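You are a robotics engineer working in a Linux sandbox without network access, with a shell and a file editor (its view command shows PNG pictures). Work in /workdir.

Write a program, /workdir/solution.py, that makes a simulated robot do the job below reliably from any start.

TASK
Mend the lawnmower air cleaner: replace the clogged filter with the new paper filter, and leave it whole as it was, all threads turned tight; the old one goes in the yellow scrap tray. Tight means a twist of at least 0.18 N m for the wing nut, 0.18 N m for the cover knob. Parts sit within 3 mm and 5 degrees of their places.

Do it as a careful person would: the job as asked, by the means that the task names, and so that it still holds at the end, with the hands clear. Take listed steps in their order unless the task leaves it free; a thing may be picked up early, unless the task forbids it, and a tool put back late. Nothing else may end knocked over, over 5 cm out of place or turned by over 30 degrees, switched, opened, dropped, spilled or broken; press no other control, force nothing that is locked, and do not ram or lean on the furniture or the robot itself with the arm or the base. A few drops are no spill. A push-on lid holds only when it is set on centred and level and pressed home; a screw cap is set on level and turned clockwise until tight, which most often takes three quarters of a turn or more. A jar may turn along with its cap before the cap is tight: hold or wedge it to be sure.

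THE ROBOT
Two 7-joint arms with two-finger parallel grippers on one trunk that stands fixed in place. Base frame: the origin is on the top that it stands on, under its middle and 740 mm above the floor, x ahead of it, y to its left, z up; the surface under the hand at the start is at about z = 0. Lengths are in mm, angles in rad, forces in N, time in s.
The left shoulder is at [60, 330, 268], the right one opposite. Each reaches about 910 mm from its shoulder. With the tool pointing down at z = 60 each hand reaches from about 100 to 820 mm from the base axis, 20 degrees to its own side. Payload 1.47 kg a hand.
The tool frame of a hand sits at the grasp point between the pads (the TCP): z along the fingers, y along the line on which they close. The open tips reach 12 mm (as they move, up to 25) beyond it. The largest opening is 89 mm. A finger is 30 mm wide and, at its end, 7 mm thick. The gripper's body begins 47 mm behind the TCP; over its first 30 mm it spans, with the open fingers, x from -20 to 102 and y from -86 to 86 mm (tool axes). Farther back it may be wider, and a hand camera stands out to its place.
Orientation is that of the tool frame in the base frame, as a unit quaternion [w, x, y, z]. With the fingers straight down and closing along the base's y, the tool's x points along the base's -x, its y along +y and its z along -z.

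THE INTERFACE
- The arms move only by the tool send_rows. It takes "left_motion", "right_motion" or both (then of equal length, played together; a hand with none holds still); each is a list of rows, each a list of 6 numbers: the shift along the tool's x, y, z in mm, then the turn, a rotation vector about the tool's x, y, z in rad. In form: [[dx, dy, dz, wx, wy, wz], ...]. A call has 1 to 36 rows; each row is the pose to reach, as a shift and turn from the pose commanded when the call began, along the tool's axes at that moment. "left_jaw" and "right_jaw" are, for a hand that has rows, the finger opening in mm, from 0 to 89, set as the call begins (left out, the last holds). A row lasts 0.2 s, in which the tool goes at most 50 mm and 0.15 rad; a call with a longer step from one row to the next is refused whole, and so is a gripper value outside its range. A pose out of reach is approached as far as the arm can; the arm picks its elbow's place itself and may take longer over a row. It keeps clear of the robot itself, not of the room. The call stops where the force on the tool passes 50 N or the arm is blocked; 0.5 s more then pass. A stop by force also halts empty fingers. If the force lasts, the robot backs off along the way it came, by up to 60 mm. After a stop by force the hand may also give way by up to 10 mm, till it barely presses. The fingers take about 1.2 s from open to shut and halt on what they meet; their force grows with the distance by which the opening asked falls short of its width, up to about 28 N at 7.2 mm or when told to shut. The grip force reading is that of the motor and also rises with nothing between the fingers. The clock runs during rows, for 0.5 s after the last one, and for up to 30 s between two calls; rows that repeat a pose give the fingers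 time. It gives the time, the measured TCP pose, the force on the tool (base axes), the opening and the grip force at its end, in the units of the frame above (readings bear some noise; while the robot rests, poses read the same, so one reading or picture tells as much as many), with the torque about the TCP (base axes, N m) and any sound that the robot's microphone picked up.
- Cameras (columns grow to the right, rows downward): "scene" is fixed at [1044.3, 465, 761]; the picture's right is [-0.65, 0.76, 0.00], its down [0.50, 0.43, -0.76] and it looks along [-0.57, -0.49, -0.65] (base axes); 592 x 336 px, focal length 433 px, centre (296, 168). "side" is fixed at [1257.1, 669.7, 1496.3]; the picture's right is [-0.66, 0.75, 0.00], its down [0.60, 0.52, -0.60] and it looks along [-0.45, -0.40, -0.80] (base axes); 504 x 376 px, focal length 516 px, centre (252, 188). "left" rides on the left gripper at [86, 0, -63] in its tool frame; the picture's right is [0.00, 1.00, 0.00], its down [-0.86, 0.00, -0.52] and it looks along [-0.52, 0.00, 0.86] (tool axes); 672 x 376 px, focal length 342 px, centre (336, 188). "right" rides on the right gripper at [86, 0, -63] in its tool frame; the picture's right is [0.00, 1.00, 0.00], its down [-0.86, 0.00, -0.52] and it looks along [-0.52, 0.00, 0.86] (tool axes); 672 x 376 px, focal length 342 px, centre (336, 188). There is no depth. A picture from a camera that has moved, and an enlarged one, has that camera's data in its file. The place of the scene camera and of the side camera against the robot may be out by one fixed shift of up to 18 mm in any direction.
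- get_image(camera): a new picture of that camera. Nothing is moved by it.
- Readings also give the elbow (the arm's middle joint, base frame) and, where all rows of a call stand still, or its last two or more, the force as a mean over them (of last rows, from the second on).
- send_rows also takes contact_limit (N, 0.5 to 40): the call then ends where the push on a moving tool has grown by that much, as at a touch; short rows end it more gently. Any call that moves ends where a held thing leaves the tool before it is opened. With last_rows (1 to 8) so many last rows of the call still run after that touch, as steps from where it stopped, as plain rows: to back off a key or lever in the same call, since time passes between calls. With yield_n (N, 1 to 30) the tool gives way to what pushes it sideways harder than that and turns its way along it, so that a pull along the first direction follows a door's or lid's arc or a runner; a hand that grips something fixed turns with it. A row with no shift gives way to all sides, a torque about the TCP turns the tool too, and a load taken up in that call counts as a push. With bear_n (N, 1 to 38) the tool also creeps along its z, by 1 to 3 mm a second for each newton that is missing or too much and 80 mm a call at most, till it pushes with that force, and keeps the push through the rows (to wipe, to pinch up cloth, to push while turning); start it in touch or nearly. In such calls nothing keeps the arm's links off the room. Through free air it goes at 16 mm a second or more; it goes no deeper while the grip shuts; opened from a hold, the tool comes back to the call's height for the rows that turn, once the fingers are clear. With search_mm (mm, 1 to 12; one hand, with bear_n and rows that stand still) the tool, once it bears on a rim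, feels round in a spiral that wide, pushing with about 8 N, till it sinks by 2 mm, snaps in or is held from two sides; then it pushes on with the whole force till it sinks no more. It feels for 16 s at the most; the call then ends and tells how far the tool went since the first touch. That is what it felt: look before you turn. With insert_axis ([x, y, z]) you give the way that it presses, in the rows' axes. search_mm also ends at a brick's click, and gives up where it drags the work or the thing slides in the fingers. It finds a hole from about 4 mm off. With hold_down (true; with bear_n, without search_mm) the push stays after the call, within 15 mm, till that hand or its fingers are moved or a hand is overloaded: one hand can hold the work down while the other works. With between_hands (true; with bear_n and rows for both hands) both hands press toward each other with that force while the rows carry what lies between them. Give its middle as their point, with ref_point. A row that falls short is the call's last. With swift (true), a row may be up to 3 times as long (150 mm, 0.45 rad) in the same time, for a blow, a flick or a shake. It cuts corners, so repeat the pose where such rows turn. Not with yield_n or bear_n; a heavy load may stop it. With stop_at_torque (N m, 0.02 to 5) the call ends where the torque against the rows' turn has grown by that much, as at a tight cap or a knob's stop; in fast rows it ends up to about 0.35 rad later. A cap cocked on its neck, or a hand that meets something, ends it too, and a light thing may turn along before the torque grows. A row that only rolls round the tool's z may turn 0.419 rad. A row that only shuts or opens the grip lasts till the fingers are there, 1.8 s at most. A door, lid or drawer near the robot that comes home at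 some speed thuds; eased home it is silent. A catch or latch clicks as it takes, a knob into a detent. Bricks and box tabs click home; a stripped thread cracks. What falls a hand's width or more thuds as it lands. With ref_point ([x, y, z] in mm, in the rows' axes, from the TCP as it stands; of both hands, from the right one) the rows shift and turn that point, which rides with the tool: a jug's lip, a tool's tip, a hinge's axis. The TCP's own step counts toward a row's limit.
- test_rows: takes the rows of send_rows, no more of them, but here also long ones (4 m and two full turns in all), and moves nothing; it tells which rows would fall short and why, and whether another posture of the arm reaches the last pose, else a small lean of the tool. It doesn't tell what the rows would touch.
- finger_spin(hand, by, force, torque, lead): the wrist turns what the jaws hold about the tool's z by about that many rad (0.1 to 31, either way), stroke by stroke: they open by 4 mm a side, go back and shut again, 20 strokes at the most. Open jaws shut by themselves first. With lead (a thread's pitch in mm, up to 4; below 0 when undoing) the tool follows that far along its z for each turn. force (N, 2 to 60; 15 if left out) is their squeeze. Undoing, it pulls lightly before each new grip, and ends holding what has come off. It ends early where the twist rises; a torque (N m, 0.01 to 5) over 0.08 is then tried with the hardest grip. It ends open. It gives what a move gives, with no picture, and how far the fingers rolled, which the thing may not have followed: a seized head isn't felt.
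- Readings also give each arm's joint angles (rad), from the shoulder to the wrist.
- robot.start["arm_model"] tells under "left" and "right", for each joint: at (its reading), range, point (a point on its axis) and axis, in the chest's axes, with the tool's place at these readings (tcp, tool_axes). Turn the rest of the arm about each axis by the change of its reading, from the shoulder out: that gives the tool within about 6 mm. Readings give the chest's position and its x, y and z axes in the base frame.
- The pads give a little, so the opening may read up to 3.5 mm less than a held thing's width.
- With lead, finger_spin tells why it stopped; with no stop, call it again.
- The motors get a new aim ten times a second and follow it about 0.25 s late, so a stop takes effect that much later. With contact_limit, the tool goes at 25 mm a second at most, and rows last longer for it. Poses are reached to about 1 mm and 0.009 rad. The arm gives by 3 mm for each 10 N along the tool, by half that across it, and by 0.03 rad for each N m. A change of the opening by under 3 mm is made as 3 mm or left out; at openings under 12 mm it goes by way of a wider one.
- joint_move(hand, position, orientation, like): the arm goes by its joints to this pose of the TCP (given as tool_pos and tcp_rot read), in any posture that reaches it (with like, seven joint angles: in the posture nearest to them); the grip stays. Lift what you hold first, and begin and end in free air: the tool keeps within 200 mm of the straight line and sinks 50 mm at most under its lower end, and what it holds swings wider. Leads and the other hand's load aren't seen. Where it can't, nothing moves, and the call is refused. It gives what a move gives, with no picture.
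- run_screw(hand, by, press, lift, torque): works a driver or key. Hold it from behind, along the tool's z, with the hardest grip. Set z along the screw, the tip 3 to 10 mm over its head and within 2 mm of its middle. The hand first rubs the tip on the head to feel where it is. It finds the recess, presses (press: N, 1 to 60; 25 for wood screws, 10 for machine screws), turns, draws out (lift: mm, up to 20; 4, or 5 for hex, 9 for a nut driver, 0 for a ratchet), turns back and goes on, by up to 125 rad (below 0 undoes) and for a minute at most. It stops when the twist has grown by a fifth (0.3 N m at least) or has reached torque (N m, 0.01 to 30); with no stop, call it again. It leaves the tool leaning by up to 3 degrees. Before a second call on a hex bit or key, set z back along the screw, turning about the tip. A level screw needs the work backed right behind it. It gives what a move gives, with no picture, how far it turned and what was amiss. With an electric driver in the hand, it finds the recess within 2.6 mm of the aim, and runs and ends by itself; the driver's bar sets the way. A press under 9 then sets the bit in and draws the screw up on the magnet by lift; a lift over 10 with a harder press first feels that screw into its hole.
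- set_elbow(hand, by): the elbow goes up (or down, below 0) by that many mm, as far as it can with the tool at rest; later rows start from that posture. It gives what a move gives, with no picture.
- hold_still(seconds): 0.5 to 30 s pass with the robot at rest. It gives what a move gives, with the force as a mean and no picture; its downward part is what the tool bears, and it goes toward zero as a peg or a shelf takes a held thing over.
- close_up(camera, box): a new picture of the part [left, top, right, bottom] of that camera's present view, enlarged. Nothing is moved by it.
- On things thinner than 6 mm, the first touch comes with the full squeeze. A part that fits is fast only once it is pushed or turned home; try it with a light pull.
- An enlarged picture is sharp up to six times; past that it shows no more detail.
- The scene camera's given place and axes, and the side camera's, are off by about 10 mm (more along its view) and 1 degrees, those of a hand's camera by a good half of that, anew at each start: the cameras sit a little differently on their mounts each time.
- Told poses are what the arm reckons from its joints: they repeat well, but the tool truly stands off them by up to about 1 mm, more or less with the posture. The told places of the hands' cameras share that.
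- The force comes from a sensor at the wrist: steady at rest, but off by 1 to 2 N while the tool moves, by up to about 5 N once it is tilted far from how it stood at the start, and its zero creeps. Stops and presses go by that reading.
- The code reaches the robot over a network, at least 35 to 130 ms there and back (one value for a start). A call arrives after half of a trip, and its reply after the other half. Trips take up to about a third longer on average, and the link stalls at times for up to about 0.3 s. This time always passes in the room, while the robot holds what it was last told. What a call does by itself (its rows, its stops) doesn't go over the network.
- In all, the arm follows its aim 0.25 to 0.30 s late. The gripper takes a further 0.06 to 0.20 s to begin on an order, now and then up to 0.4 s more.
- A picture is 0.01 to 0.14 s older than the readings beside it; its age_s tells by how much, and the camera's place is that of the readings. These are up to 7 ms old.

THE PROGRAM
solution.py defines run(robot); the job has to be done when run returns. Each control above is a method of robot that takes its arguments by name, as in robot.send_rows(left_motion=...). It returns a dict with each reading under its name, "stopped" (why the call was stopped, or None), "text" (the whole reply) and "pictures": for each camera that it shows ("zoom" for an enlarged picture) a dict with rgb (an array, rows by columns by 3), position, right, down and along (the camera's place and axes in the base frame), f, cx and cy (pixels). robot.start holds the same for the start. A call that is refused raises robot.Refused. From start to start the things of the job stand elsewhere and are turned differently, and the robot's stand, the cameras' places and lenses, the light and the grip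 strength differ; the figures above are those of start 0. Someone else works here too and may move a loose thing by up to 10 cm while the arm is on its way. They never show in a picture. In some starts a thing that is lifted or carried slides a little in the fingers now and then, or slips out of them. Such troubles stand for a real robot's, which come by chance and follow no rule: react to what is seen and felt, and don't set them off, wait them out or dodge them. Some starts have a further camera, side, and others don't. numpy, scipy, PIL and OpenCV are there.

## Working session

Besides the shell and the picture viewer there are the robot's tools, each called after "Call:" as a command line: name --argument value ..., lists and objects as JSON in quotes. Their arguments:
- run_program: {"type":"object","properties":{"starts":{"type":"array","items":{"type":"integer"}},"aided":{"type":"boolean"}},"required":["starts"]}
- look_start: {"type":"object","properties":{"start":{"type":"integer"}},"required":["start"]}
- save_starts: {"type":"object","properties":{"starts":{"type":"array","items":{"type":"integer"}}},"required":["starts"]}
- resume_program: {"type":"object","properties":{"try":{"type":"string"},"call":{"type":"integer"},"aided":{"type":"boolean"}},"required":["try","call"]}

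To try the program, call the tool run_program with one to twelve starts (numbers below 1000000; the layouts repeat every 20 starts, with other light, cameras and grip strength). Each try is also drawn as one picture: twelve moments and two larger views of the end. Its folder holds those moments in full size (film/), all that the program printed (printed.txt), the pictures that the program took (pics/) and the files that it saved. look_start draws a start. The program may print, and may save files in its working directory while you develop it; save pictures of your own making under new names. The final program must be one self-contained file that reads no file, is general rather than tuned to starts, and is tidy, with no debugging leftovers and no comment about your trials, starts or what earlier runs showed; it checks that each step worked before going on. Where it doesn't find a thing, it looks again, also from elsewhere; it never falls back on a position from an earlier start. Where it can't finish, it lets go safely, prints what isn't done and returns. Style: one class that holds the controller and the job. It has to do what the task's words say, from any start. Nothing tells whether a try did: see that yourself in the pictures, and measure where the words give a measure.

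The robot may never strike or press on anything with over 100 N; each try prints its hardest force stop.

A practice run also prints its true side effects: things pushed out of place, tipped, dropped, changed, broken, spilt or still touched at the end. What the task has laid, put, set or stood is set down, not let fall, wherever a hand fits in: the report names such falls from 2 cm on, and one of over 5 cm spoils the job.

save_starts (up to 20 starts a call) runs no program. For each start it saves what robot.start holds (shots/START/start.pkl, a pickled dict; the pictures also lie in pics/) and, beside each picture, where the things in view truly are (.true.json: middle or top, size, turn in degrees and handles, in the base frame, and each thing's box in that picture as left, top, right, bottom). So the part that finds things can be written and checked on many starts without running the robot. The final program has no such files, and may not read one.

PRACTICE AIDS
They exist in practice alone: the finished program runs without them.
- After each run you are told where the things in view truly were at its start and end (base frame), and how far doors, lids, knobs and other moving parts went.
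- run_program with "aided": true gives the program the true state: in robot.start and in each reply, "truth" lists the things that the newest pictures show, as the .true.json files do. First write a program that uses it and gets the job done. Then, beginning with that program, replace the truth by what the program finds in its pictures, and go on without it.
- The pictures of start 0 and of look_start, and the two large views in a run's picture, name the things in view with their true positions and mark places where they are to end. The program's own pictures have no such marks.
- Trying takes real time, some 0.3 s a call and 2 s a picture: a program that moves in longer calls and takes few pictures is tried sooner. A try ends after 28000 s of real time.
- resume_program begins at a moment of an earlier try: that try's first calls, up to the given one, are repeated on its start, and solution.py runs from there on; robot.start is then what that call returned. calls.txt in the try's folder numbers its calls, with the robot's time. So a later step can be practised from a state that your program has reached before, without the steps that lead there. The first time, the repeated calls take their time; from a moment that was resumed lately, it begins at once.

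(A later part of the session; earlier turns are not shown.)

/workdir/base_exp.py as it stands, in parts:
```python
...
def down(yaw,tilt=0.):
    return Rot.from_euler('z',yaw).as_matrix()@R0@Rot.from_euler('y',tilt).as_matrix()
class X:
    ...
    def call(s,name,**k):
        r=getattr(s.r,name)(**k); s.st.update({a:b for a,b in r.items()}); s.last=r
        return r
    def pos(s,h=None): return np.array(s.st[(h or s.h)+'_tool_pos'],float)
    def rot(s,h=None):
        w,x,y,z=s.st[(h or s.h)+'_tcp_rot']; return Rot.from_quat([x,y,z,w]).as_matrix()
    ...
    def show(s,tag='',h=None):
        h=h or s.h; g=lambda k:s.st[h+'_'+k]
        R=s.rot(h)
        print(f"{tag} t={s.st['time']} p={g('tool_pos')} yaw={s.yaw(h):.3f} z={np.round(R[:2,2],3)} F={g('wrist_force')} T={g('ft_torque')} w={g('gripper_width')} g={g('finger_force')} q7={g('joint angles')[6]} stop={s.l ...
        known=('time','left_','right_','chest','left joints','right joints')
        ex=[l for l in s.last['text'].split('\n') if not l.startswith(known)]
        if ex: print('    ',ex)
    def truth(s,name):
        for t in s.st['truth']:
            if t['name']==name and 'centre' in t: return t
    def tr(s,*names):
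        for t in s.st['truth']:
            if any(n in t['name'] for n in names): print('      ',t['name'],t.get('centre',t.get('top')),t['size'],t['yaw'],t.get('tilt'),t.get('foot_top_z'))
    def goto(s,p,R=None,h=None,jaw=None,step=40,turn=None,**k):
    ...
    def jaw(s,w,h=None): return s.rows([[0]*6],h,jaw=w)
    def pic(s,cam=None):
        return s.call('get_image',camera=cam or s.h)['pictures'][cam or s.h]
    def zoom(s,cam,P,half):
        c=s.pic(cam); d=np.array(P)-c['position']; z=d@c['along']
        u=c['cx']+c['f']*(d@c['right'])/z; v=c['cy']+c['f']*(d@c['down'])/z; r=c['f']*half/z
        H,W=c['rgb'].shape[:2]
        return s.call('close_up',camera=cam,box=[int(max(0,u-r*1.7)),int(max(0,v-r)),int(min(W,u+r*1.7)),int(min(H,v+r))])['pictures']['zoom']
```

View /workdir/v.png

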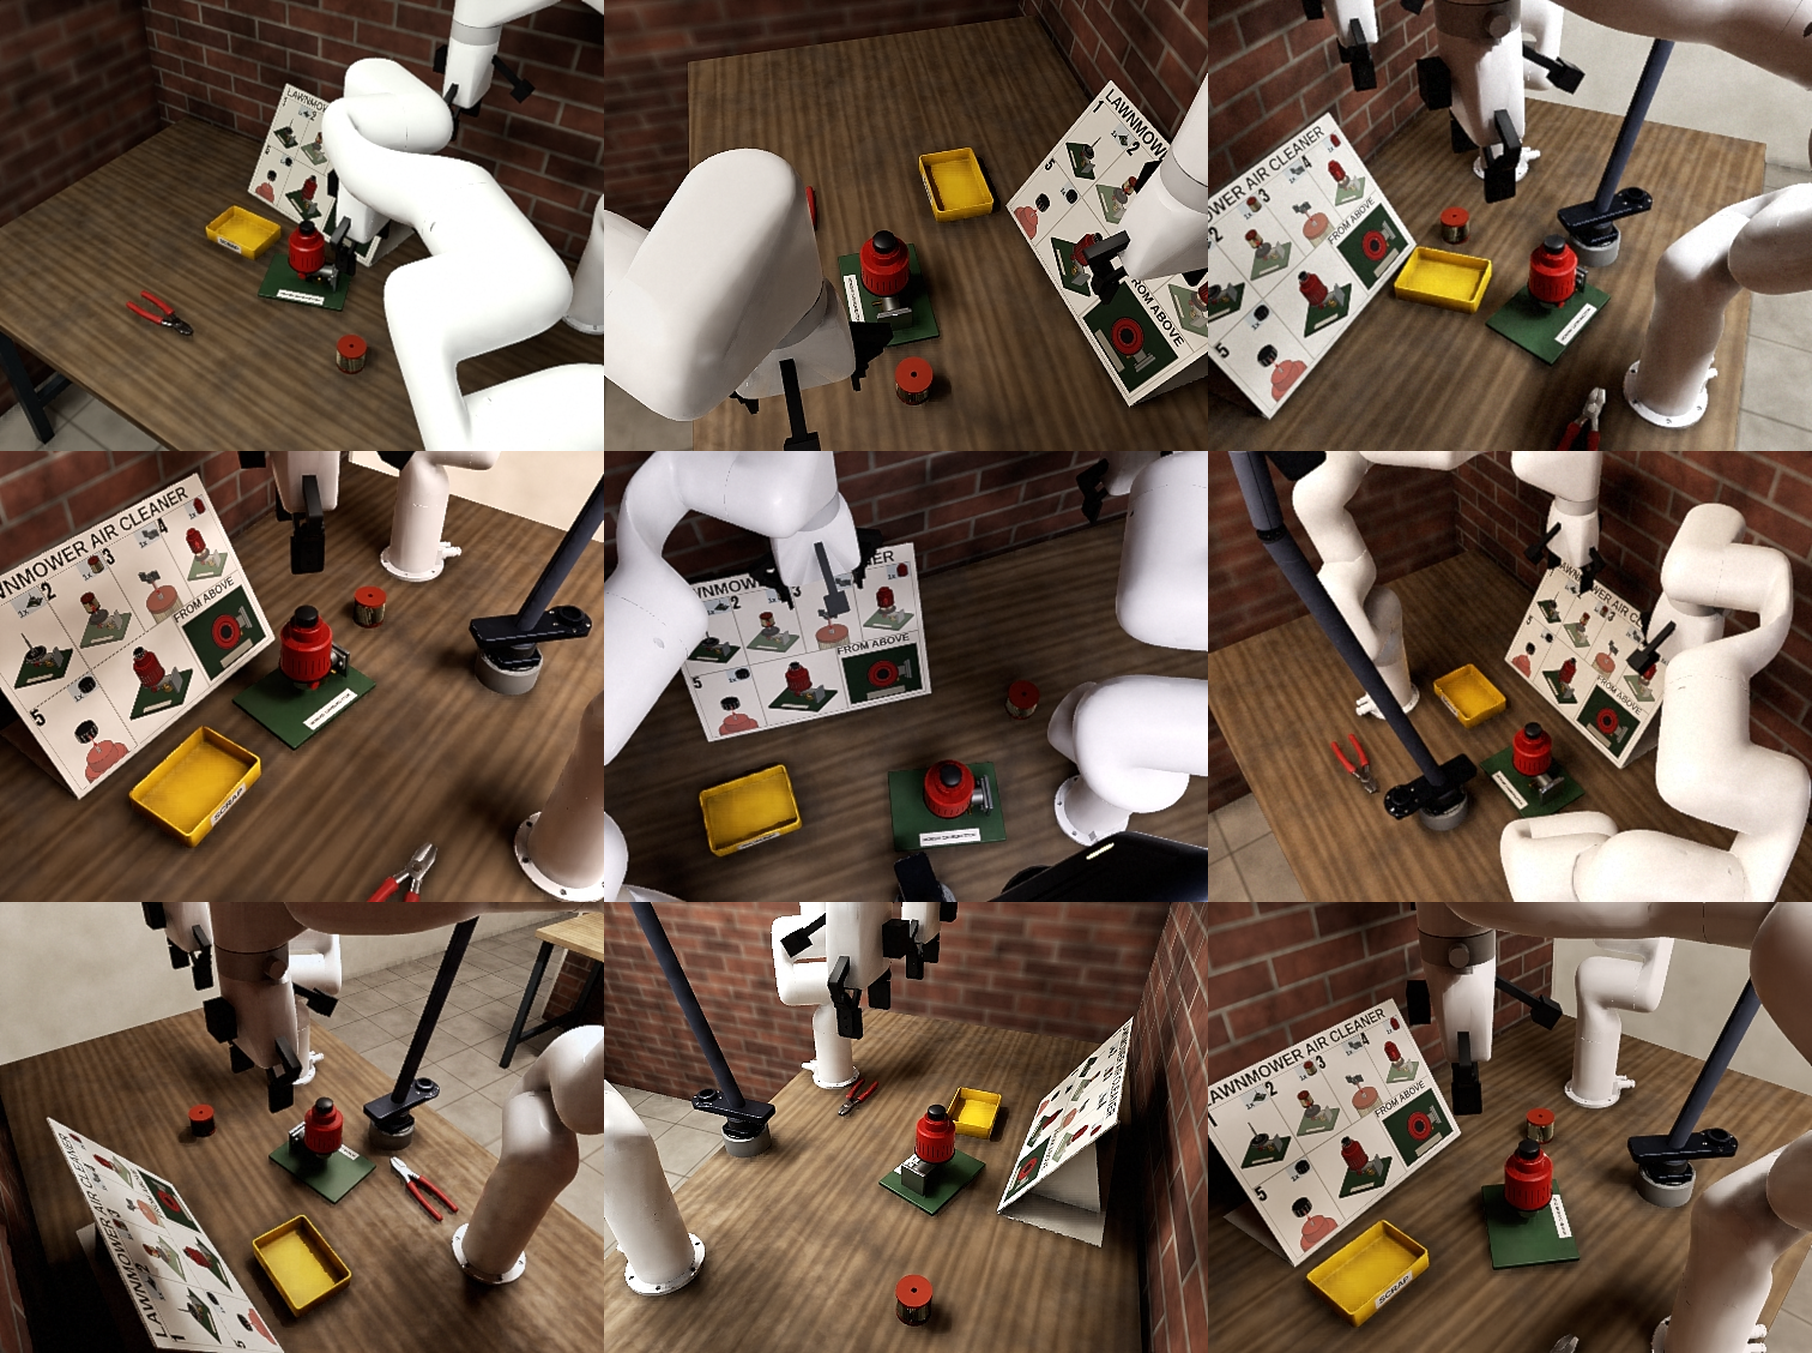

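```bash
cd /workdir; cat > ortho.py <<'E'
import pickle,numpy as np,cv2
def proj(c,P):
    d=P-c['position']; z=d@c['along']
    return c['cx']+c['f']*(d@c['right'])/z, c['cy']+c['f']*(d@c['down'])/z, z
def ortho(c,z=0,res=4):
    xs=np.arange(1000,-200,-res); ys=np.arange(700,-700,-res)
    X,Y=np.meshgrid(xs,ys,indexing='ij'); P=np.stack([X,Y,0*X+z],-1).astype(float)
    u,v,d=proj(c,P); u[d<0]=-1
    return cv2.remap(np.ascontiguousarray(c['rgb']),u.astype('f4'),v.astype('f4'),cv2.INTER_LINEAR)
if __name__=='__main__':
    rows=[]
    for s in (0,2,13,10):
        d=pickle.load(open(f'shots/{s}/start.pkl','rb'))
        ims=[]
        for k in ('scene','side','right','left'):
            im=ortho(d['pictures'][k]); im=(255*(im/255.)**0.7).astype('u1')
            for g in range(0,300,25): im[g,::3]=(0,255,255) if g!=250 else (255,255,255)
            for g in range(0,350,25): im[::3,g]=(0,255,255) if g!=175 else (255,255,255)
            ims.append(im)
        rows.append(np.hstack(ims))
    cv2.imwrite('v.png',np.vstack(rows)[...,::-1])
E
python3 ortho.py
```

```text
(no output)
```

View /workdir/v.png

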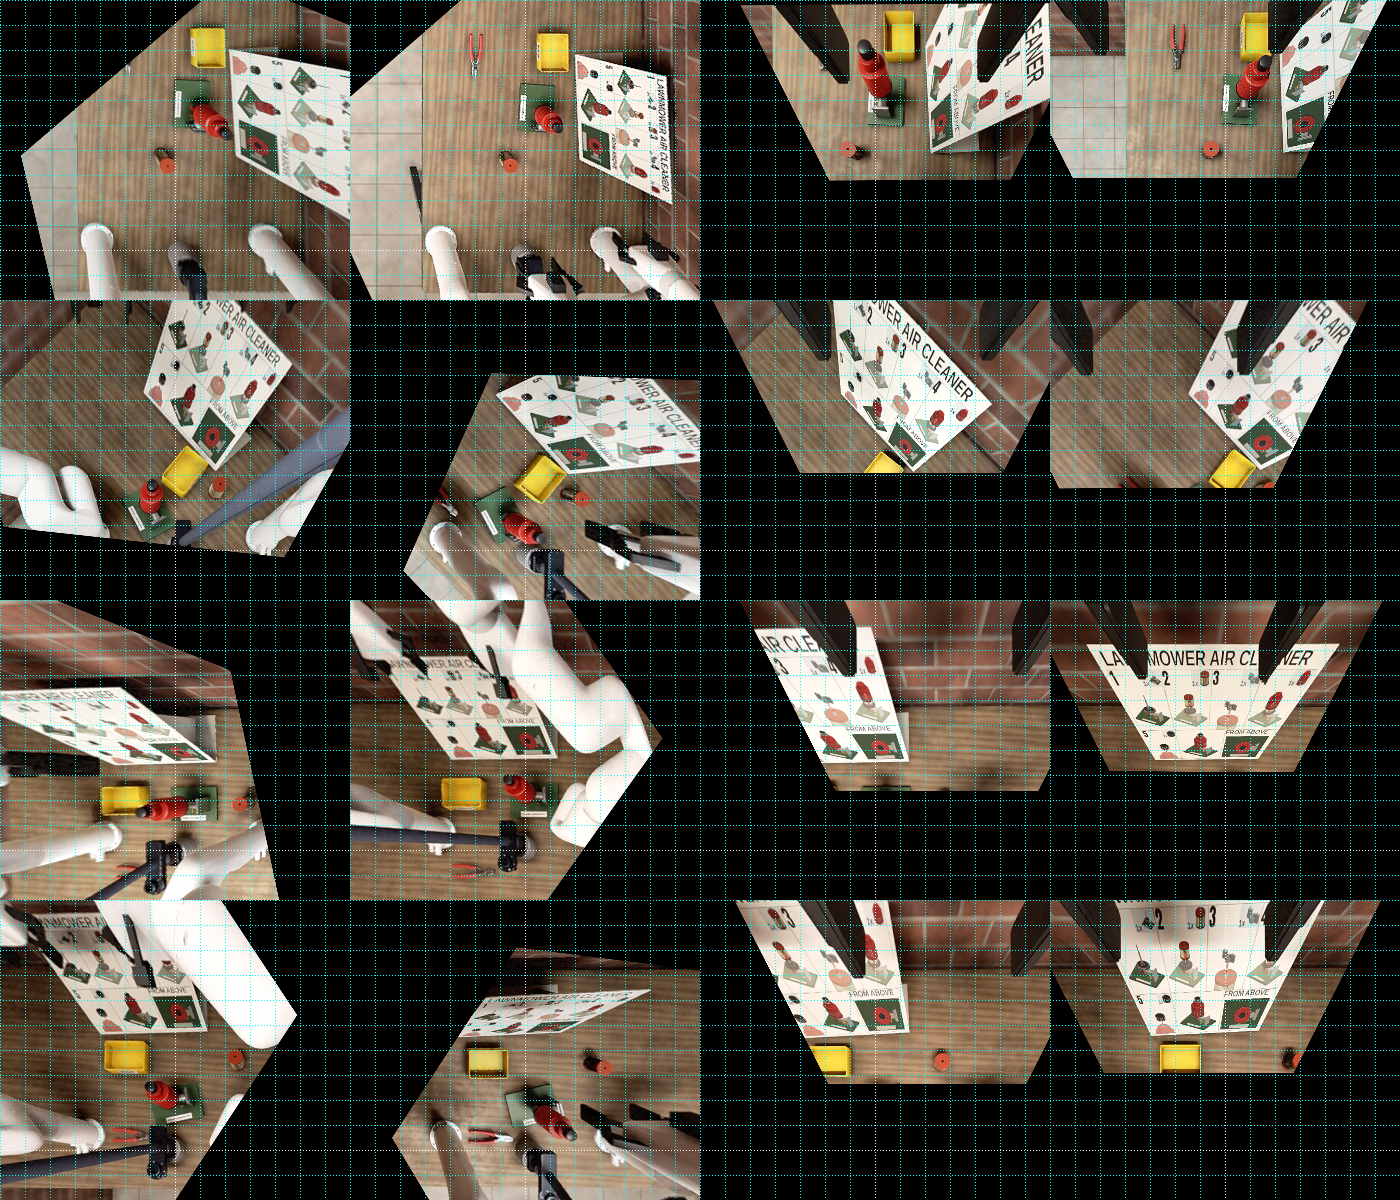

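```bash
cd /workdir; python3 - <<'E'
import pickle,numpy as np
from PIL import Image
a=pickle.load(open('shots/0/start.pkl','rb'))['pictures']['side']
b=pickle.load(open('shots/11/start.pkl','rb'))['pictures']['scene']
im=Image.new('RGB',(1200,450)); im.paste(Image.fromarray(a['rgb'][:150,:200]).resize((600,450)),(0,0)); im.paste(Image.fromarray(b['rgb'][:150,:200]).resize((600,450)),(600,0)); im.save('v.png')
def ray(c,u,v): return c['along']+c['right']*(u-c['cx'])/c['f']+c['down']*(v-c['cy'])/c['f']
for h in (500,550,600,650,700,750,800):
    r=ray(a,0,74); p=a['position']+r*(h-a['position'][2])/r[2]
    r=ray(b,0,110); q=b['position']+r*(h-b['position'][2])/r[2]
    print(h,'depth0',round(p[1]+480),p.round(),'depth11',round(630-q[0]),q.round())
E
```

```text
500 depth0 -172 [ 857. -652.  500.] depth11 -212 [842. 267. 500.]
550 depth0 -106 [ 877. -586.  550.] depth11 -147 [777. 295. 550.]
600 depth0 -40 [ 897. -520.  600.] depth11 -82 [712. 323. 600.]
650 depth0 27 [ 917. -453.  650.] depth11 -17 [647. 351. 650.]
700 depth0 93 [ 937. -387.  700.] depth11 49 [581. 379. 700.]
750 depth0 160 [ 958. -320.  750.] depth11 114 [516. 407. 750.]
800 depth0 226 [ 978. -254.  800.] depth11 179 [451. 436. 800.]
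```

View /workdir/v.png

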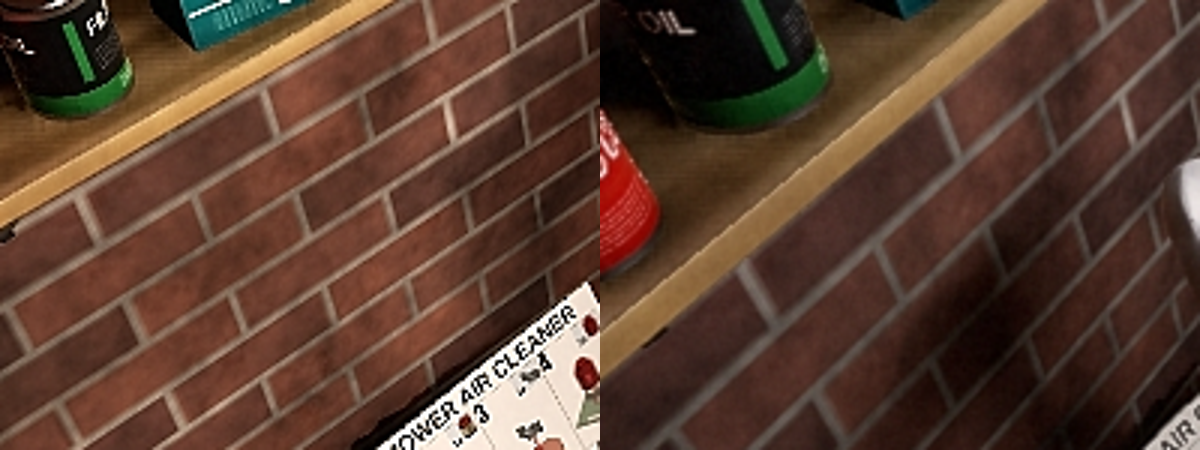

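```bash
cd /workdir; cat > e7.py <<'E'
def run(robot):
    x=X(robot)
    def test(h,pts,R):
        p0=x.pos(h); Ra=x.rot(h)
        rows=[[*(Ra.T@(np.array(p,float)-p0)),*Rot.from_matrix(Ra.T@R).as_rotvec()] for p in pts]
        return robot.test_rows(**{h+'_motion':np.array(rows).tolist()})['text'][:230]
    def jm(h,p,R,like):
        try:
            x.call('joint_move',hand=h,position=list(map(float,p)),orientation=list(np.roll(Rot.from_matrix(R).as_quat(),1)),like=like); print(h,p,x.st[h+'_joint angles'],x.st[h+'_elbow'],x.last['stopped'])
        except robot.Refused as e: print('refused',h,p,e)
    jm('left',[200,600,400],down(-2),[-1,0,0,1.9,0,1.2,0])
    jm('right',[350,-200,300],down(-1.5),[.4,0,0,1.9,0,1.2,-1])
    S=np.array([60,-330.]); u=np.array([np.cos(.45),np.sin(.45)])
    for z in (26,58,160,280,400):
        for r in (260,220,190,160,145):
            t=test('right',[[*(S+u*r),max(z,250)],[*(S+u*r),z]],down(-1.5))
            if 'short' in t: print(z,r,t); break
        else: print(z,'ok',t)
    u=np.array([np.cos(.3),np.sin(.3)])
    for z in (26,60,160,280,400):
        for r in (600,640,670,690,705,720,740):
            t=test('right',[[*(S+u*400),z],[*(S+u*r),z]],down(-1.5))
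            if 'short' in t: print(z,r,t); break
    for yaw in (-.5,-1.2,-2,-2.7):
        print(yaw,test('right',[[191,-267,250],[191,-267,58]],down(yaw)))
    for p in ([151,0,160],[120,0,160],[151,0,26],[200,0,26]):
        for yaw in (-.1,-1.5,-3): print(p,yaw,test('right',[[p[0],p[1],300],p],down(yaw)))
    jm('right',[250,-560,400],down(-3),[-.9,0,0,1.9,0,1.2,0])
    jm('left',[300,0,350],down(-3),[.9,0,0,1.9,0,1.2,0])
    for yaw in (-1.5,-2.5,-3,2.5,1.5):
        print('L',yaw,test('left',[[191,-267,280],[191,-267,58]],down(yaw)))
E
cat base_exp.py e7.py > solution.py
```

```text
(no output)
```

Call:
run_program --starts '[13]' --aided true

```text
start 13: the program ran to its end; ended at 20 s after 74 calls; force stops 0; side effects: none; picture: runs/010_start13/film.png
truly, at the start (base frame, mm): mower carburettor middle [188.0, -48.0, 84.0], turned -90.0 degrees; paper filter middle [191.0, -267.0, 26.0], turned 30.0 degrees; air filter cover middle [188.0, -48.0, 113.0], turned -90.0 degrees; cover knob middle [188.0, -48.0, 163.0], turned -90.0 degrees; yellow scrap tray top [208.0, 220.0, 4.0], turned -90.0 degrees; leaflet middle [453.0, 74.0, 133.0], turned -89.0 degrees; yellow scrap tray middle [208.0, 220.0, 18.0], turned -90.0 degrees
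truly, at the end (base frame, mm): mower carburettor middle [188.0, -48.0, 84.0], turned -90.0 degrees; paper filter middle [191.0, -267.0, 26.0], turned 30.0 degrees; air filter cover middle [188.0, -48.0, 113.0], turned -90.0 degrees; cover knob middle [188.0, -48.0, 163.0], turned -90.0 degrees; yellow scrap tray top [208.0, 220.0, 4.0], turned -90.0 degrees; leaflet middle [453.0, 74.0, 133.0], turned -89.0 degrees; yellow scrap tray middle [208.0, 220.0, 18.0], turned -90.0 degrees
w 2 (row 2: the arm is stretched; short by 10.0 mm and 0.0 rad; no clear posture reaches the last pose from here; it does with the tool turned by [0.192, -0.175, 0.0] rad about the base axes)
280 690 right hand would fall short: row 2 (row 2: the arm is stretched; short by 19.0 mm and 0.0 rad; no clear posture reaches the last pose from here; it does with the tool turned by [0.017, -0.262, 0.0] rad about the base axes)
400 640 right hand would fall short: row 2 (row 2: the arm is stretched; short by 38.0 mm and 0.0 rad; no clear posture reaches the last pose from here; it does with the tool turned by [0.401, -0.349, 0.0] rad about the base axes)
-0.5 right hand would fall short: row 2 (row 2: joint 2, 4 at its end (1 is at the shoulder); short by 34.0 mm and 0.0 rad; another posture of the arm reaches the last pose)
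-1.2 right hand would fall short: row 2 (row 2: the arm would meet the robot's body; short by 180.0 mm and 0.0 rad; no clear posture reaches the last pose from here; it does with the tool turned by [-0.087, 0.244, 0.0] rad about the ba
-2 right hand would fall short: row 2 (row 2: joint 2, 4 at its end (1 is at the shoulder); short by 34.0 mm and 0.0 rad; another posture of the arm reaches the last pose)
-2.7 right hand would fall short: row 2 (row 2: joint 2, 4 at its end (1 is at the shoulder); short by 34.0 mm and 0.0 rad; another posture of the arm reaches the last pose)
[151, 0, 160] -0.1 every row is in reach
[151, 0, 160] -1.5 every row is in reach
[151, 0, 160] -3 every row is in reach
[120, 0, 160] -0.1 every row is in reach
[120, 0, 160] -1.5 every row is in reach
[120, 0, 160] -3 every row is in reach
[151, 0, 26] -0.1 every row is in reach
[151, 0, 26] -1.5 every row is in reach
[151, 0, 26] -3 every row is in reach
[200, 0, 26] -0.1 every row is in reach
[200, 0, 26] -1.5 every row is in reach
[200, 0, 26] -3 every row is in reach
right [250, -560, 400] [-0.223, -0.648, -0.408, 2.051, -0.244, 1.693, -0.728] [-79.0, -319.7, 531.1] None
left [300, 0, 350] [0.012, -0.356, 0.766, 1.934, 0.241, 1.47, 0.862] [-7.0, 294.0, 555.9] None
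L -1.5 left hand would fall short: row 2 (row 2: the arm would meet the other arm; short by 220.0 mm and 0.0 rad; another posture of the arm reaches the last pose)
L -2.5 every row is in reach
L -3 every row is in reach
L 2.5 every row is in reach
L 1.5 left hand would fall short: row 2 (row 2: the arm would meet the other arm; short by 218.0 mm and 0.0 rad; another posture of the arm reaches the last pose)
```

```bash
cd /workdir; cat runs/010*/printed.txt | head -14
```

```text
left [200, 600, 400] [-1.117, -0.548, 0.014, 2.049, 0.01, 1.641, 0.035] [13.0, 233.1, 545.1] None
right [350, -200, 300] [0.41, -0.555, 0.007, 2.344, 0.005, 1.349, -1.222] [-41.2, -372.9, 545.1] None
26 160 right hand would fall short: row 2 (row 2: joint 2, 4 at its end (1 is at the shoulder); short by 41.0 mm and 0.0 rad; another posture of the arm reaches the last pose)
58 160 right hand would fall short: row 2 (row 2: joint 2, 4 at its end (1 is at the shoulder); short by 10.0 mm and 0.0 rad; another posture of the arm reaches the last pose)
160 ok every row is in reach
280 ok every row is in reach
400 ok every row is in reach
26 740 right hand would fall short: row 2 (row 2: the arm is stretched; short by 15.0 mm and 0.0 rad; no clear posture reaches the last pose from here; it does with the tool turned by [0.401, -0.349, 0.0] rad about the base axes)
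60 740 right hand would fall short: row 2 (row 2: the arm is stretched; short by 16.0 mm and 0.0 rad; no clear posture reaches the last pose from here; it does with the tool turned by [0.401, -0.349, 0.0] rad about the base axes)
160 720 right hand would fall short: row 2 (row 2: the arm is stretched; short by 10.0 mm and 0.0 rad; no clear posture reaches the last pose from here; it does with the tool turned by [0.192, -0.175, 0.0] rad about the base axes)
280 690 right hand would fall short: row 2 (row 2: the arm is stretched; short by 19.0 mm and 0.0 rad; no clear posture reaches the last pose from here; it does with the tool turned by [0.017, -0.262, 0.0] rad about the base axes)
400 640 right hand would fall short: row 2 (row 2: the arm is stretched; short by 38.0 mm and 0.0 rad; no clear posture reaches the last pose from here; it does with the tool turned by [0.401, -0.349, 0.0] rad about the base axes)
-0.5 right hand would fall short: row 2 (row 2: joint 2, 4 at its end (1 is at the shoulder); short by 34.0 mm and 0.0 rad; another posture of the arm reaches the last pose)
-1.2 right hand would fall short: row 2 (row 2: the arm would meet the robot's body; short by 180.0 mm and 0.0 rad; no clear posture reaches the last pose from here; it does with the tool turned by [-0.087, 0.244, 0.0] rad about the ba
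```

```bash
cd /workdir; awk '$2>568 && $2<577' runs/009*/calls.txt | tr '\n' ';'; cat > e8.py <<'E'
def run(robot):
    x=X(robot)
    c=np.array([356.6,59.8])
    def creep(n,d,tag,stop=0.55):
        out=[]
        for j in range(n):
            x.rows([[0,0,0,0,0,d]]); t=x.truth('wing nut'); out.append((round(np.degrees(x.yaw())),t['yaw'],x.st['right_ft_torque'][2],x.st['right_gripper_width']))
            if abs(x.st['right_ft_torque'][2])>stop: break
        print(tag,out)
    x.pic()
    creep(8,0.05,'tip tighten')
    creep(14,-0.05,'tip loosen')
    x.jaw(48); x.goto([*c,185]); 
    a=np.radians(x.truth('wing nut')['yaw'])
    x.goto([*c,185],down(a-np.pi)); x.goto([*c,156.5],step=10); x.rows([[0]*6]*2,jaw=0); x.show('boss')
    creep(25,0.05,'boss tighten',0.45)
    x.jaw(48); x.goto([*c,185]); 
    a=np.radians(x.truth('wing nut')['yaw'])
    x.goto([*c,185],down(a-np.pi/2)); x.goto([*c,156.5],step=10); x.rows([[0]*6]*2,jaw=0); x.show('tip')
    creep(12,-0.05,'tip loosen')
    for j in range(6):
        x.rows([[0,1,0,0,0,0]]); print(x.pos(),x.st['right_wrist_force'],x.truth('mower carburettor')['centre'])
        if np.linalg.norm(x.st['right_wrist_force'])>15: break
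E
cat base_exp.py e8.py > solution.py
```

```text
291 568.4 s send_rows;292 569.2 s send_rows;293 570.8 s send_rows;294 571.8 s send_rows;295 572.6 s send_rows;296 573.4 s send_rows;297 574.2 s send_rows;298 575.4 s send_rows;299 576.4 s send_rows;300 576.4 s get_image;
```

Call:
resume_program --try "runs/009_start1" --call 297 --aided true

```text
start 1: the program ran to its end; ended at 641 s after 76 calls; force stops 0; side effects: ac nut is still touched; picture: runs/011_start1/film.png
truly, at the start (base frame, mm): mower carburettor middle [357.0, 60.0, 84.0], turned -88.0 degrees; paper filter middle [386.0, -177.0, 26.0], turned -145.0 degrees; air filter cover middle [357.0, 60.0, 113.0], turned -88.0 degrees; cover knob middle [357.0, 60.0, 163.0], turned -88.0 degrees; yellow scrap tray top [458.0, 270.0, 4.0], turned -90.0 degrees
truly, at the end (base frame, mm): mower carburettor middle [357.0, 60.0, 84.0], turned -88.0 degrees; paper filter middle [357.0, 60.0, 104.0], turned -145.0 degrees; air filter cover middle [521.0, -98.0, 41.0], turned -88.0 degrees; wing nut middle [356.0, 60.0, 137.0], turned 142.0 degrees; cover knob middle [250.0, -99.0, 10.0], turned 88.0 degrees; clogged filter middle [450.0, 246.0, 30.0], turned -88.0 degrees; yellow scrap tray top [458.0, 270.0, 4.0], turned -90.0 degrees; yellow scrap tray middle [458.0, 270.0, 18.0], turned -90.0 degrees; pliers middle [148.0, 250.0, 8.0], turned -92.0 degrees; leaflet middle [698.0, 137.0, 133.0], turned -87.0 degrees
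tip tighten [(-19, 77.0, 0.25, 33.9), (-22, 77.0, 0.21, 33.9), (-26, 77.0, 0.12, 33.9), (-28, 77.0, 0.13, 33.6), (-31, 77.0, 0.07, 33.6), (-34, 77.0, -0.02, 33.2), (-37, 77.0, -0.03, 32.5), (-40, 77.0, -0.1, 31.8)]
tip loosen [(-37, 80.0, -0.22, 31.8), (-35, 83.0, -0.16, 31.8), (-31, 86.0, -0.1, 31.8), (-29, 89.0, -0.09, 31.5), (-26, 154.0, -0.03, 4.5), (-23, 156.0, -0.04, 4.5), (-20, 159.0, -0.03, 4.5), (-17, 162.0, -0.03, 4.5), (-14, 165.0, -0.05, 4.5), (-11, 168.0, -0.05, 4.5), (-9, 171.0, -0.08, 4.5), (-6, 173.0, -0.06, 4.5), (-3, 176.0, -0.06, 4.5), (0, 179.0, -0.05, 4.5)]
boss t=598.4 p=[356.8, 59.9, 156.2] yaw=-0.018 z=[-0.002  0.   ] F=[0.5, 2.1, 0.9] T=[-0.06, 0.04, 0.02] w=16.1 g=27.6 q7=-2.131 stop=None
boss tighten [(-4, 176.0, 0.04, 16.1), (-7, 174.0, 0.03, 16.1), (-9, 171.0, 0.04, 16.1), (-12, 168.0, 0.04, 16.1), (-15, 165.0, 0.03, 16.1), (-18, 162.0, 0.05, 16.1), (-21, 159.0, 0.04, 16.1), (-24, 157.0, 0.05, 16.1), (-27, 153.0, 0.04, 16.1), (-30, 151.0, 0.06, 16.1), (-32, 148.0, 0.04, 16.1), (-35, 145.0, 0.04, 16.1), (-38, 142.0, 0.04, 16.1), (-41, 139.0, 0.03, 16.1), (-44, 136.0, 0.05, 16.1), (-47, 134.0, 0.04, 16.1), (-49, 131.0, 0.05, 16.1), (-52, 128.0, 0.04, 16.1), (-55, 125.0, 0.04, 16.1), (-58, 122.0, 0.04, 16.1), (-61, 120.0, 0.03, 16.1), (-64, 117.0, 0.04, 16.1), (-67, 113.0, 0.04, 16.1), (-70, 111.0, 0.04, 16.1), (-73, 108.0, 0.05, 16.1)]
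tip t=626.5 p=[356.8, 60.0, 156.8] yaw=0.317 z=[-0.002  0.002] F=[1.0, -0.5, 0.5] T=[-0.03, 0.14, 0.03] w=33.9 g=27.6 q7=-2.466 stop=None
tip loosen [(21, 111.0, 0.0, 33.9), (24, 113.0, -0.01, 33.9), (27, 116.0, -0.01, 33.9), (30, 119.0, 0.0, 33.9), (32, 122.0, 0.01, 33.9), (35, 125.0, -0.01, 33.9), (38, 128.0, 0.01, 33.9), (41, 130.0, 0.0, 33.9), (44, 133.0, 0.01, 33.9), (47, 136.0, 0.0, 33.9), (49, 139.0, 0.02, 33.9), (52, 142.0, -0.01, 33.9)]
[356.7  60.3 156.9] [3.2, 0.5, 0.3] [357.0, 60.0, 84.0]
[356.6  60.2 156.9] [4.9, 0.2, 0.3] [357.0, 60.0, 84.0]
[356.6  60.3 156.9] [5.6, -1.9, 0.4] [357.0, 60.0, 84.0]
[356.6  60.3 156.9] [5.5, -1.8, 0.4] [357.0, 60.0, 84.0]
[356.6  60.3 156.9] [6.3, -3.8, 0.4] [357.0, 60.0, 84.0]
[356.6  60.3 156.9] [7.9, -3.8, 0.3] [357.0, 60.0, 84.0]
```

```bash
cd /workdir; head -c 700 runs/011*/printed.txt
```

```text
tip tighten [(-19, 77.0, 0.25, 33.9), (-22, 77.0, 0.21, 33.9), (-26, 77.0, 0.12, 33.9), (-28, 77.0, 0.13, 33.6), (-31, 77.0, 0.07, 33.6), (-34, 77.0, -0.02, 33.2), (-37, 77.0, -0.03, 32.5), (-40, 77.0, -0.1, 31.8)]
tip loosen [(-37, 80.0, -0.22, 31.8), (-35, 83.0, -0.16, 31.8), (-31, 86.0, -0.1, 31.8), (-29, 89.0, -0.09, 31.5), (-26, 154.0, -0.03, 4.5), (-23, 156.0, -0.04, 4.5), (-20, 159.0, -0.03, 4.5), (-17, 162.0, -0.03, 4.5), (-14, 165.0, -0.05, 4.5), (-11, 168.0, -0.05, 4.5), (-9, 171.0, -0.08, 4.5), (-6, 173.0, -0.06, 4.5), (-3, 176.0, -0.06, 4.5), (0, 179.0, -0.05, 4.5)]
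boss t=598.4 p=[356.8, 59.9, 156.2] yaw=-0.018 z=[-0.002  0.   ] F=[0.5, 2.1, 0.9] T=[-0.06, 0.04, 0.02] w=16.1 g=2
```

```bash
cd /workdir; tail -1 runs/011*/calls.txt; tail -5 runs/009*/calls.txt; cat > e9.py <<'E'
def run(robot):
    x=X(robot)
    c=np.array([356.6,59.8])
    def creep(n,d,tag,stop=0.55,name='wing nut'):
        out=[]
        for j in range(n):
            x.rows([[0,0,0,0,0,d]]); t=x.truth(name); out.append((round(np.degrees(x.yaw())),round(t['yaw']),x.st['right_ft_torque'][2],x.st['right_gripper_width']))
            if abs(x.st['right_ft_torque'][2])>stop: break
        print(tag,out)
    def regrip(z,off=np.pi,jaw=0):
        x.jaw(48); x.goto([*c,185]); 
        a=np.radians(x.truth('wing nut')['yaw'])
        x.goto([*c,185],down(a-off)); x.goto([*c,z],step=10); x.rows([[0]*6]*2,jaw=jaw); x.show('grip')
    x.pic()
    regrip(156.5)
    x.rows([[0,0,0,0,0,.3*i] for i in (1,2,3)])
    creep(22,0.05,'boss tighten',0.45); x.zoom('right',[*c,137],25)
    regrip(156.5)
    creep(20,-0.05,'boss loosen',0.6)
    regrip(163.5,jaw=10); x.zoom('right',[*c,137],25)
    creep(22,0.05,'wrench tighten',0.45)
    regrip(163.5); 
    creep(12,-0.05,'flat loosen',0.6)
    creep(16,0.05,'flat tighten',0.5)
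    x.jaw(48); x.goto([*c,200]); 
E
cat base_exp.py e9.py > solution.py
```

```text
373 640.9 s send_rows
382 713.0 s send_rows
383 713.8 s send_rows
384 715.0 s send_rows
385 716.0 s send_rows
386 716.0 s get_image
```

Call:
resume_program --try "runs/011_start1" --call 373 --aided true

```text
start 1: the program ran to its end; ended at 736 s after 106 calls; force stops 0; side effects: none; picture: runs/012_start1/film.png
truly, at the start (base frame, mm): mower carburettor middle [357.0, 60.0, 84.0], turned -88.0 degrees; paper filter middle [386.0, -177.0, 26.0], turned -145.0 degrees; air filter cover middle [357.0, 60.0, 113.0], turned -88.0 degrees; cover knob middle [357.0, 60.0, 163.0], turned -88.0 degrees; yellow scrap tray top [458.0, 270.0, 4.0], turned -90.0 degrees
truly, at the end (base frame, mm): mower carburettor middle [357.0, 60.0, 84.0], turned -88.0 degrees; paper filter middle [357.0, 60.0, 104.0], turned -145.0 degrees; air filter cover middle [521.0, -98.0, 41.0], turned -88.0 degrees; wing nut middle [357.0, 60.0, 137.0], turned 69.0 degrees; cover knob middle [250.0, -99.0, 10.0], turned 88.0 degrees; clogged filter middle [450.0, 246.0, 30.0], turned -88.0 degrees; yellow scrap tray top [458.0, 270.0, 4.0], turned -90.0 degrees; yellow scrap tray middle [458.0, 270.0, 18.0], turned -90.0 degrees; pliers middle [148.0, 250.0, 8.0], turned -92.0 degrees; leaflet middle [698.0, 137.0, 133.0], turned -87.0 degrees
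grip t=649.4 p=[356.6, 59.9, 157.2] yaw=-0.660 z=[-0.001 -0.002] F=[0.7, 0.1, 0.5] T=[-0.05, 0.12, 0.01] w=16.1 g=28.2 q7=-1.492 stop=None
boss tighten [(-92, 89, 0.1, 16.1), (-95, 89, 0.1, 16.1), (-98, 89, 0.07, 16.1), (-101, 89, 0.06, 15.7), (-104, 89, 0.02, 15.7), (-107, 89, -0.02, 15.0), (-109, 89, 0.1, 15.0), (-112, 87, 0.16, 15.0), (-115, 84, 0.23, 15.0), (-118, 82, 0.25, 15.0), (-120, 79, 0.31, 15.0), (-123, 77, 0.39, 15.0), (-126, 74, 0.43, 15.0), (-129, 71, 0.41, 15.0), (-131, 69, 0.44, 15.0), (-134, 66, 0.59, 15.0)]
grip t=669.9 p=[356.4, 59.4, 156.6] yaw=-1.989 z=[-0.004 -0.001] F=[1.9, -0.3, 0.6] T=[-0.03, 0.17, 0.03] w=16.1 g=27.9 q7=-0.183 stop=None
boss loosen [(-111, 66, -0.07, 16.1), (-108, 66, -0.03, 16.1), (-105, 66, -0.03, 15.7), (-103, 66, 0.01, 15.7), (-99, 66, 0.07, 15.7), (-97, 66, 0.04, 15.0), (-94, 66, -0.12, 15.0), (-92, 68, -0.42, 15.0), (-89, 71, -0.36, 15.0), (-86, 74, -0.32, 15.0), (-83, 77, -0.25, 15.0), (-80, 80, -0.22, 15.0), (-77, 83, -0.17, 15.0), (-74, 86, -0.08, 15.0), (-71, 89, -0.07, 15.0), (-68, 92, -0.03, 15.0), (-66, 95, 0.03, 15.0), (-63, 98, -0.02, 15.0), (-60, 101, -0.01, 15.0), (-57, 104, -0.01, 15.0)]
grip t=692.2 p=[356.1, 59.5, 162.6] yaw=-1.324 z=[-0.003 -0.   ] F=[0.6, -0.2, 0.9] T=[0.04, 0.1, 0.02] w=10.1 g=0.1 q7=-0.84 stop=None
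wrench tighten [(-79, 104, 0.02, 10.1), (-82, 104, 0.02, 10.1), (-85, 104, 0.02, 10.1), (-87, 104, 0.03, 10.5), (-90, 102, 0.05, 10.5), (-93, 99, 0.05, 10.8), (-96, 97, 0.07, 10.8), (-99, 95, 0.08, 11.2), (-102, 84, 0.19, 7.3), (-104, 83, 0.24, 7.7), (-107, 81, 0.26, 8.0), (-110, 79, 0.3, 8.4), (-113, 77, 0.34, 9.1), (-116, 75, 0.38, 9.4), (-118, 73, 0.42, 10.1), (-121, 71, 0.46, 10.5)]
grip t=712.4 p=[356.6, 59.9, 163.0] yaw=-1.897 z=[-0.004 -0.001] F=[-1.2, 0.8, 0.7] T=[-0.05, 0.08, 0.04] w=4.5 g=26.9 q7=-0.274 stop=None
flat loosen [(-107, 71, -0.26, 5.2), (-104, 74, -0.32, 5.2), (-101, 77, -0.3, 5.2), (-98, 80, -0.26, 5.2), (-95, 83, -0.18, 4.9), (-92, 86, -0.15, 4.9), (-89, 89, -0.12, 4.9), (-86, 97, 0.05, 5.2), (-84, 96, -0.04, 4.5), (-81, 99, -0.04, 4.5), (-78, 101, -0.01, 4.5), (-75, 104, -0.03, 4.5)]
flat tighten [(-77, 104, 0.08, 4.5), (-80, 100, 0.09, 4.5), (-83, 98, 0.11, 4.5), (-86, 95, 0.12, 4.5), (-89, 91, 0.04, 4.5), (-91, 90, 0.14, 4.9), (-94, 87, 0.19, 4.9), (-97, 85, 0.21, 4.9), (-100, 82, 0.26, 4.9), (-103, 80, 0.33, 5.2), (-105, 77, 0.4, 5.2), (-108, 74, 0.45, 5.2), (-111, 72, 0.5, 5.2), (-114, 69, 0.52, 5.6)]
```

```bash
cd /workdir; head -c 1200 runs/012*/printed.txt
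```

```text
grip t=649.4 p=[356.6, 59.9, 157.2] yaw=-0.660 z=[-0.001 -0.002] F=[0.7, 0.1, 0.5] T=[-0.05, 0.12, 0.01] w=16.1 g=28.2 q7=-1.492 stop=None
boss tighten [(-92, 89, 0.1, 16.1), (-95, 89, 0.1, 16.1), (-98, 89, 0.07, 16.1), (-101, 89, 0.06, 15.7), (-104, 89, 0.02, 15.7), (-107, 89, -0.02, 15.0), (-109, 89, 0.1, 15.0), (-112, 87, 0.16, 15.0), (-115, 84, 0.23, 15.0), (-118, 82, 0.25, 15.0), (-120, 79, 0.31, 15.0), (-123, 77, 0.39, 15.0), (-126, 74, 0.43, 15.0), (-129, 71, 0.41, 15.0), (-131, 69, 0.44, 15.0), (-134, 66, 0.59, 15.0)]
grip t=669.9 p=[356.4, 59.4, 156.6] yaw=-1.989 z=[-0.004 -0.001] F=[1.9, -0.3, 0.6] T=[-0.03, 0.17, 0.03] w=16.1 g=27.9 q7=-0.183 stop=None
boss loosen [(-111, 66, -0.07, 16.1), (-108, 66, -0.03, 16.1), (-105, 66, -0.03, 15.7), (-103, 66, 0.01, 15.7), (-99, 66, 0.07, 15.7), (-97, 66, 0.04, 15.0), (-94, 66, -0.12, 15.0), (-92, 68, -0.42, 15.0), (-89, 71, -0.36, 15.0), (-86, 74, -0.32, 15.0), (-83, 77, -0.25, 15.0), (-80, 80, -0.22, 15.0), (-77, 83, -0.17, 15.0), (-74, 86, -0.08, 15.0), (-71, 89, -0.07, 15.0), (-68, 92, -0.03, 15.0), (-66, 95, 0.03, 15.0), (-63, 98, -0.02, 15.0), (-60, 101, -0.01, 15.0), (-57, 104, -0.01, 15.0)]
grip t=692.2 p=[356.1, 59.5, 162.
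```

```bash
cd /workdir; cat > e10.py <<'E'
def run(robot):
    x=X(robot)
    c=np.array([356.6,59.8])
    def creep(n,d,tag,stop=0.55,name='cover knob'):
        out=[]
        for j in range(n):
            x.rows([[0,0,0,0,0,d]]); t=x.truth(name); out.append((round(np.degrees(x.yaw())),round(t['yaw']),x.st['right_ft_torque'][2],x.st['right_gripper_width']))
            if abs(x.st['right_ft_torque'][2])>stop: break
        print(tag,out)
    x.pic()
    creep(20,0.05,'tighten',0.6)
    creep(16,-0.05,'loosen',0.7)
    x.rows([[0,0,0,0,0,0.05*i] for i in range(1,20)],stop_at_torque=0.3); x.show('stop at torque'); x.tr('knob')
    for j in range(10):
        x.rows([[0,2,0,0,0,0]]); print(x.pos(),x.st['right_wrist_force'],x.truth('mower carburettor')['centre'])
        if np.linalg.norm(x.st['right_wrist_force'])>20: break
E
cat base_exp.py e10.py > solution.py
```

```text
(no output)
```

Call:
resume_program --try "runs/009_start1" --call 383 --aided true

```text
start 1: the program ran to its end; ended at 748 s after 40 calls; force stops 0; side effects: ac knob is still touched; ac cover does not stay where it was left; picture: runs/013_start1/film.png
truly, at the start (base frame, mm): mower carburettor middle [357.0, 60.0, 84.0], turned -88.0 degrees; paper filter middle [386.0, -177.0, 26.0], turned -145.0 degrees; air filter cover middle [357.0, 60.0, 113.0], turned -88.0 degrees; cover knob middle [357.0, 60.0, 163.0], turned -88.0 degrees; yellow scrap tray top [458.0, 270.0, 4.0], turned -90.0 degrees
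truly, at the end (base frame, mm): mower carburettor middle [353.0, 52.0, 88.0], turned -88.0 degrees; paper filter middle [353.0, 51.0, 108.0], turned -145.0 degrees; air filter cover middle [353.0, 51.0, 117.0], turned -88.0 degrees; wing nut middle [353.0, 50.0, 141.0], turned 78.0 degrees; cover knob middle [353.0, 49.0, 167.0], turned 83.0 degrees; clogged filter middle [450.0, 246.0, 30.0], turned -88.0 degrees; yellow scrap tray top [458.0, 270.0, 4.0], turned -90.0 degrees; yellow scrap tray middle [458.0, 270.0, 18.0], turned -90.0 degrees; pliers middle [148.0, 250.0, 8.0], turned -92.0 degrees; leaflet middle [698.0, 137.0, 133.0], turned -87.0 degrees
tighten [(172, 78, 0.38, 33.9), (170, 76, 0.45, 33.9), (167, 76, 0.41, 33.9), (164, 76, 0.39, 33.9), (161, 76, 0.29, 33.9), (158, 75, 0.27, 33.6), (155, 75, 0.18, 33.2), (152, 75, 0.14, 32.9), (150, 74, 0.49, 32.9), (147, 72, 0.56, 32.9), (144, 70, 0.58, 32.9), (142, 68, 0.61, 32.9)]
loosen [(142, 68, -0.43, 32.9), (145, 69, -0.5, 32.9), (148, 72, -0.46, 32.9), (151, 75, -0.36, 32.9), (154, 77, -0.2, 32.9), (157, 80, -0.25, 32.9), (160, 83, -0.21, 32.9), (163, 86, -0.16, 32.9), (166, 89, -0.17, 32.9), (169, 92, -0.01, 32.9), (171, 95, -0.04, 32.9), (174, 98, -0.05, 32.9), (177, 101, 0.05, 32.9), (-180, 104, 0.05, 32.9), (-177, 106, 0.0, 32.9), (-174, 110, 0.0, 32.9)]
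stop at torque t=740.0 p=[357.1, 59.5, 180.7] yaw=2.763 z=[ 0.002 -0.002] F=[1.0, 1.4, 0.5] T=[0.36, 0.01, -0.1] w=32.9 g=27.6 q7=1.34 stop=stopped in row 11 (right hand): the torque grew by the amount asked; the commanded pose is now the measured one
     ['stopped in row 11 (right hand): the torque grew by the amount asked; the commanded pose is now the measured one']
       cover knob [357.0, 60.0, 164.0] [34.0, 34.0, 19.0] 82.0 0 [154.0, 173.0]
[357.1  59.5 180.6] [3.4, 5.9, 0.5] [357.0, 60.0, 84.0]
[357.   59.3 180.7] [5.5, 10.0, 0.5] [356.0, 60.0, 84.0]
[356.5  58.1 181.6] [7.3, 10.4, 0.6] [356.0, 60.0, 85.0]
[356.5  57.4 181.8] [7.6, 11.7, 0.4] [356.0, 59.0, 85.0]
[356.3  56.  182.4] [7.5, 12.3, 0.6] [356.0, 59.0, 86.0]
[355.5  55.  183.3] [8.6, 13.9, 0.4] [356.0, 58.0, 87.0]
[355.6  53.  184. ] [8.6, 14.1, -1.5] [356.0, 57.0, 87.0]
[354.4  50.9 184.3] [8.6, 13.9, -1.8] [355.0, 55.0, 88.0]
[353.8  49.8 184.5] [9.3, 14.5, -0.6] [354.0, 54.0, 88.0]
[352.9  47.4 184.8] [8.9, 14.0, -0.3] [353.0, 52.0, 88.0]
```

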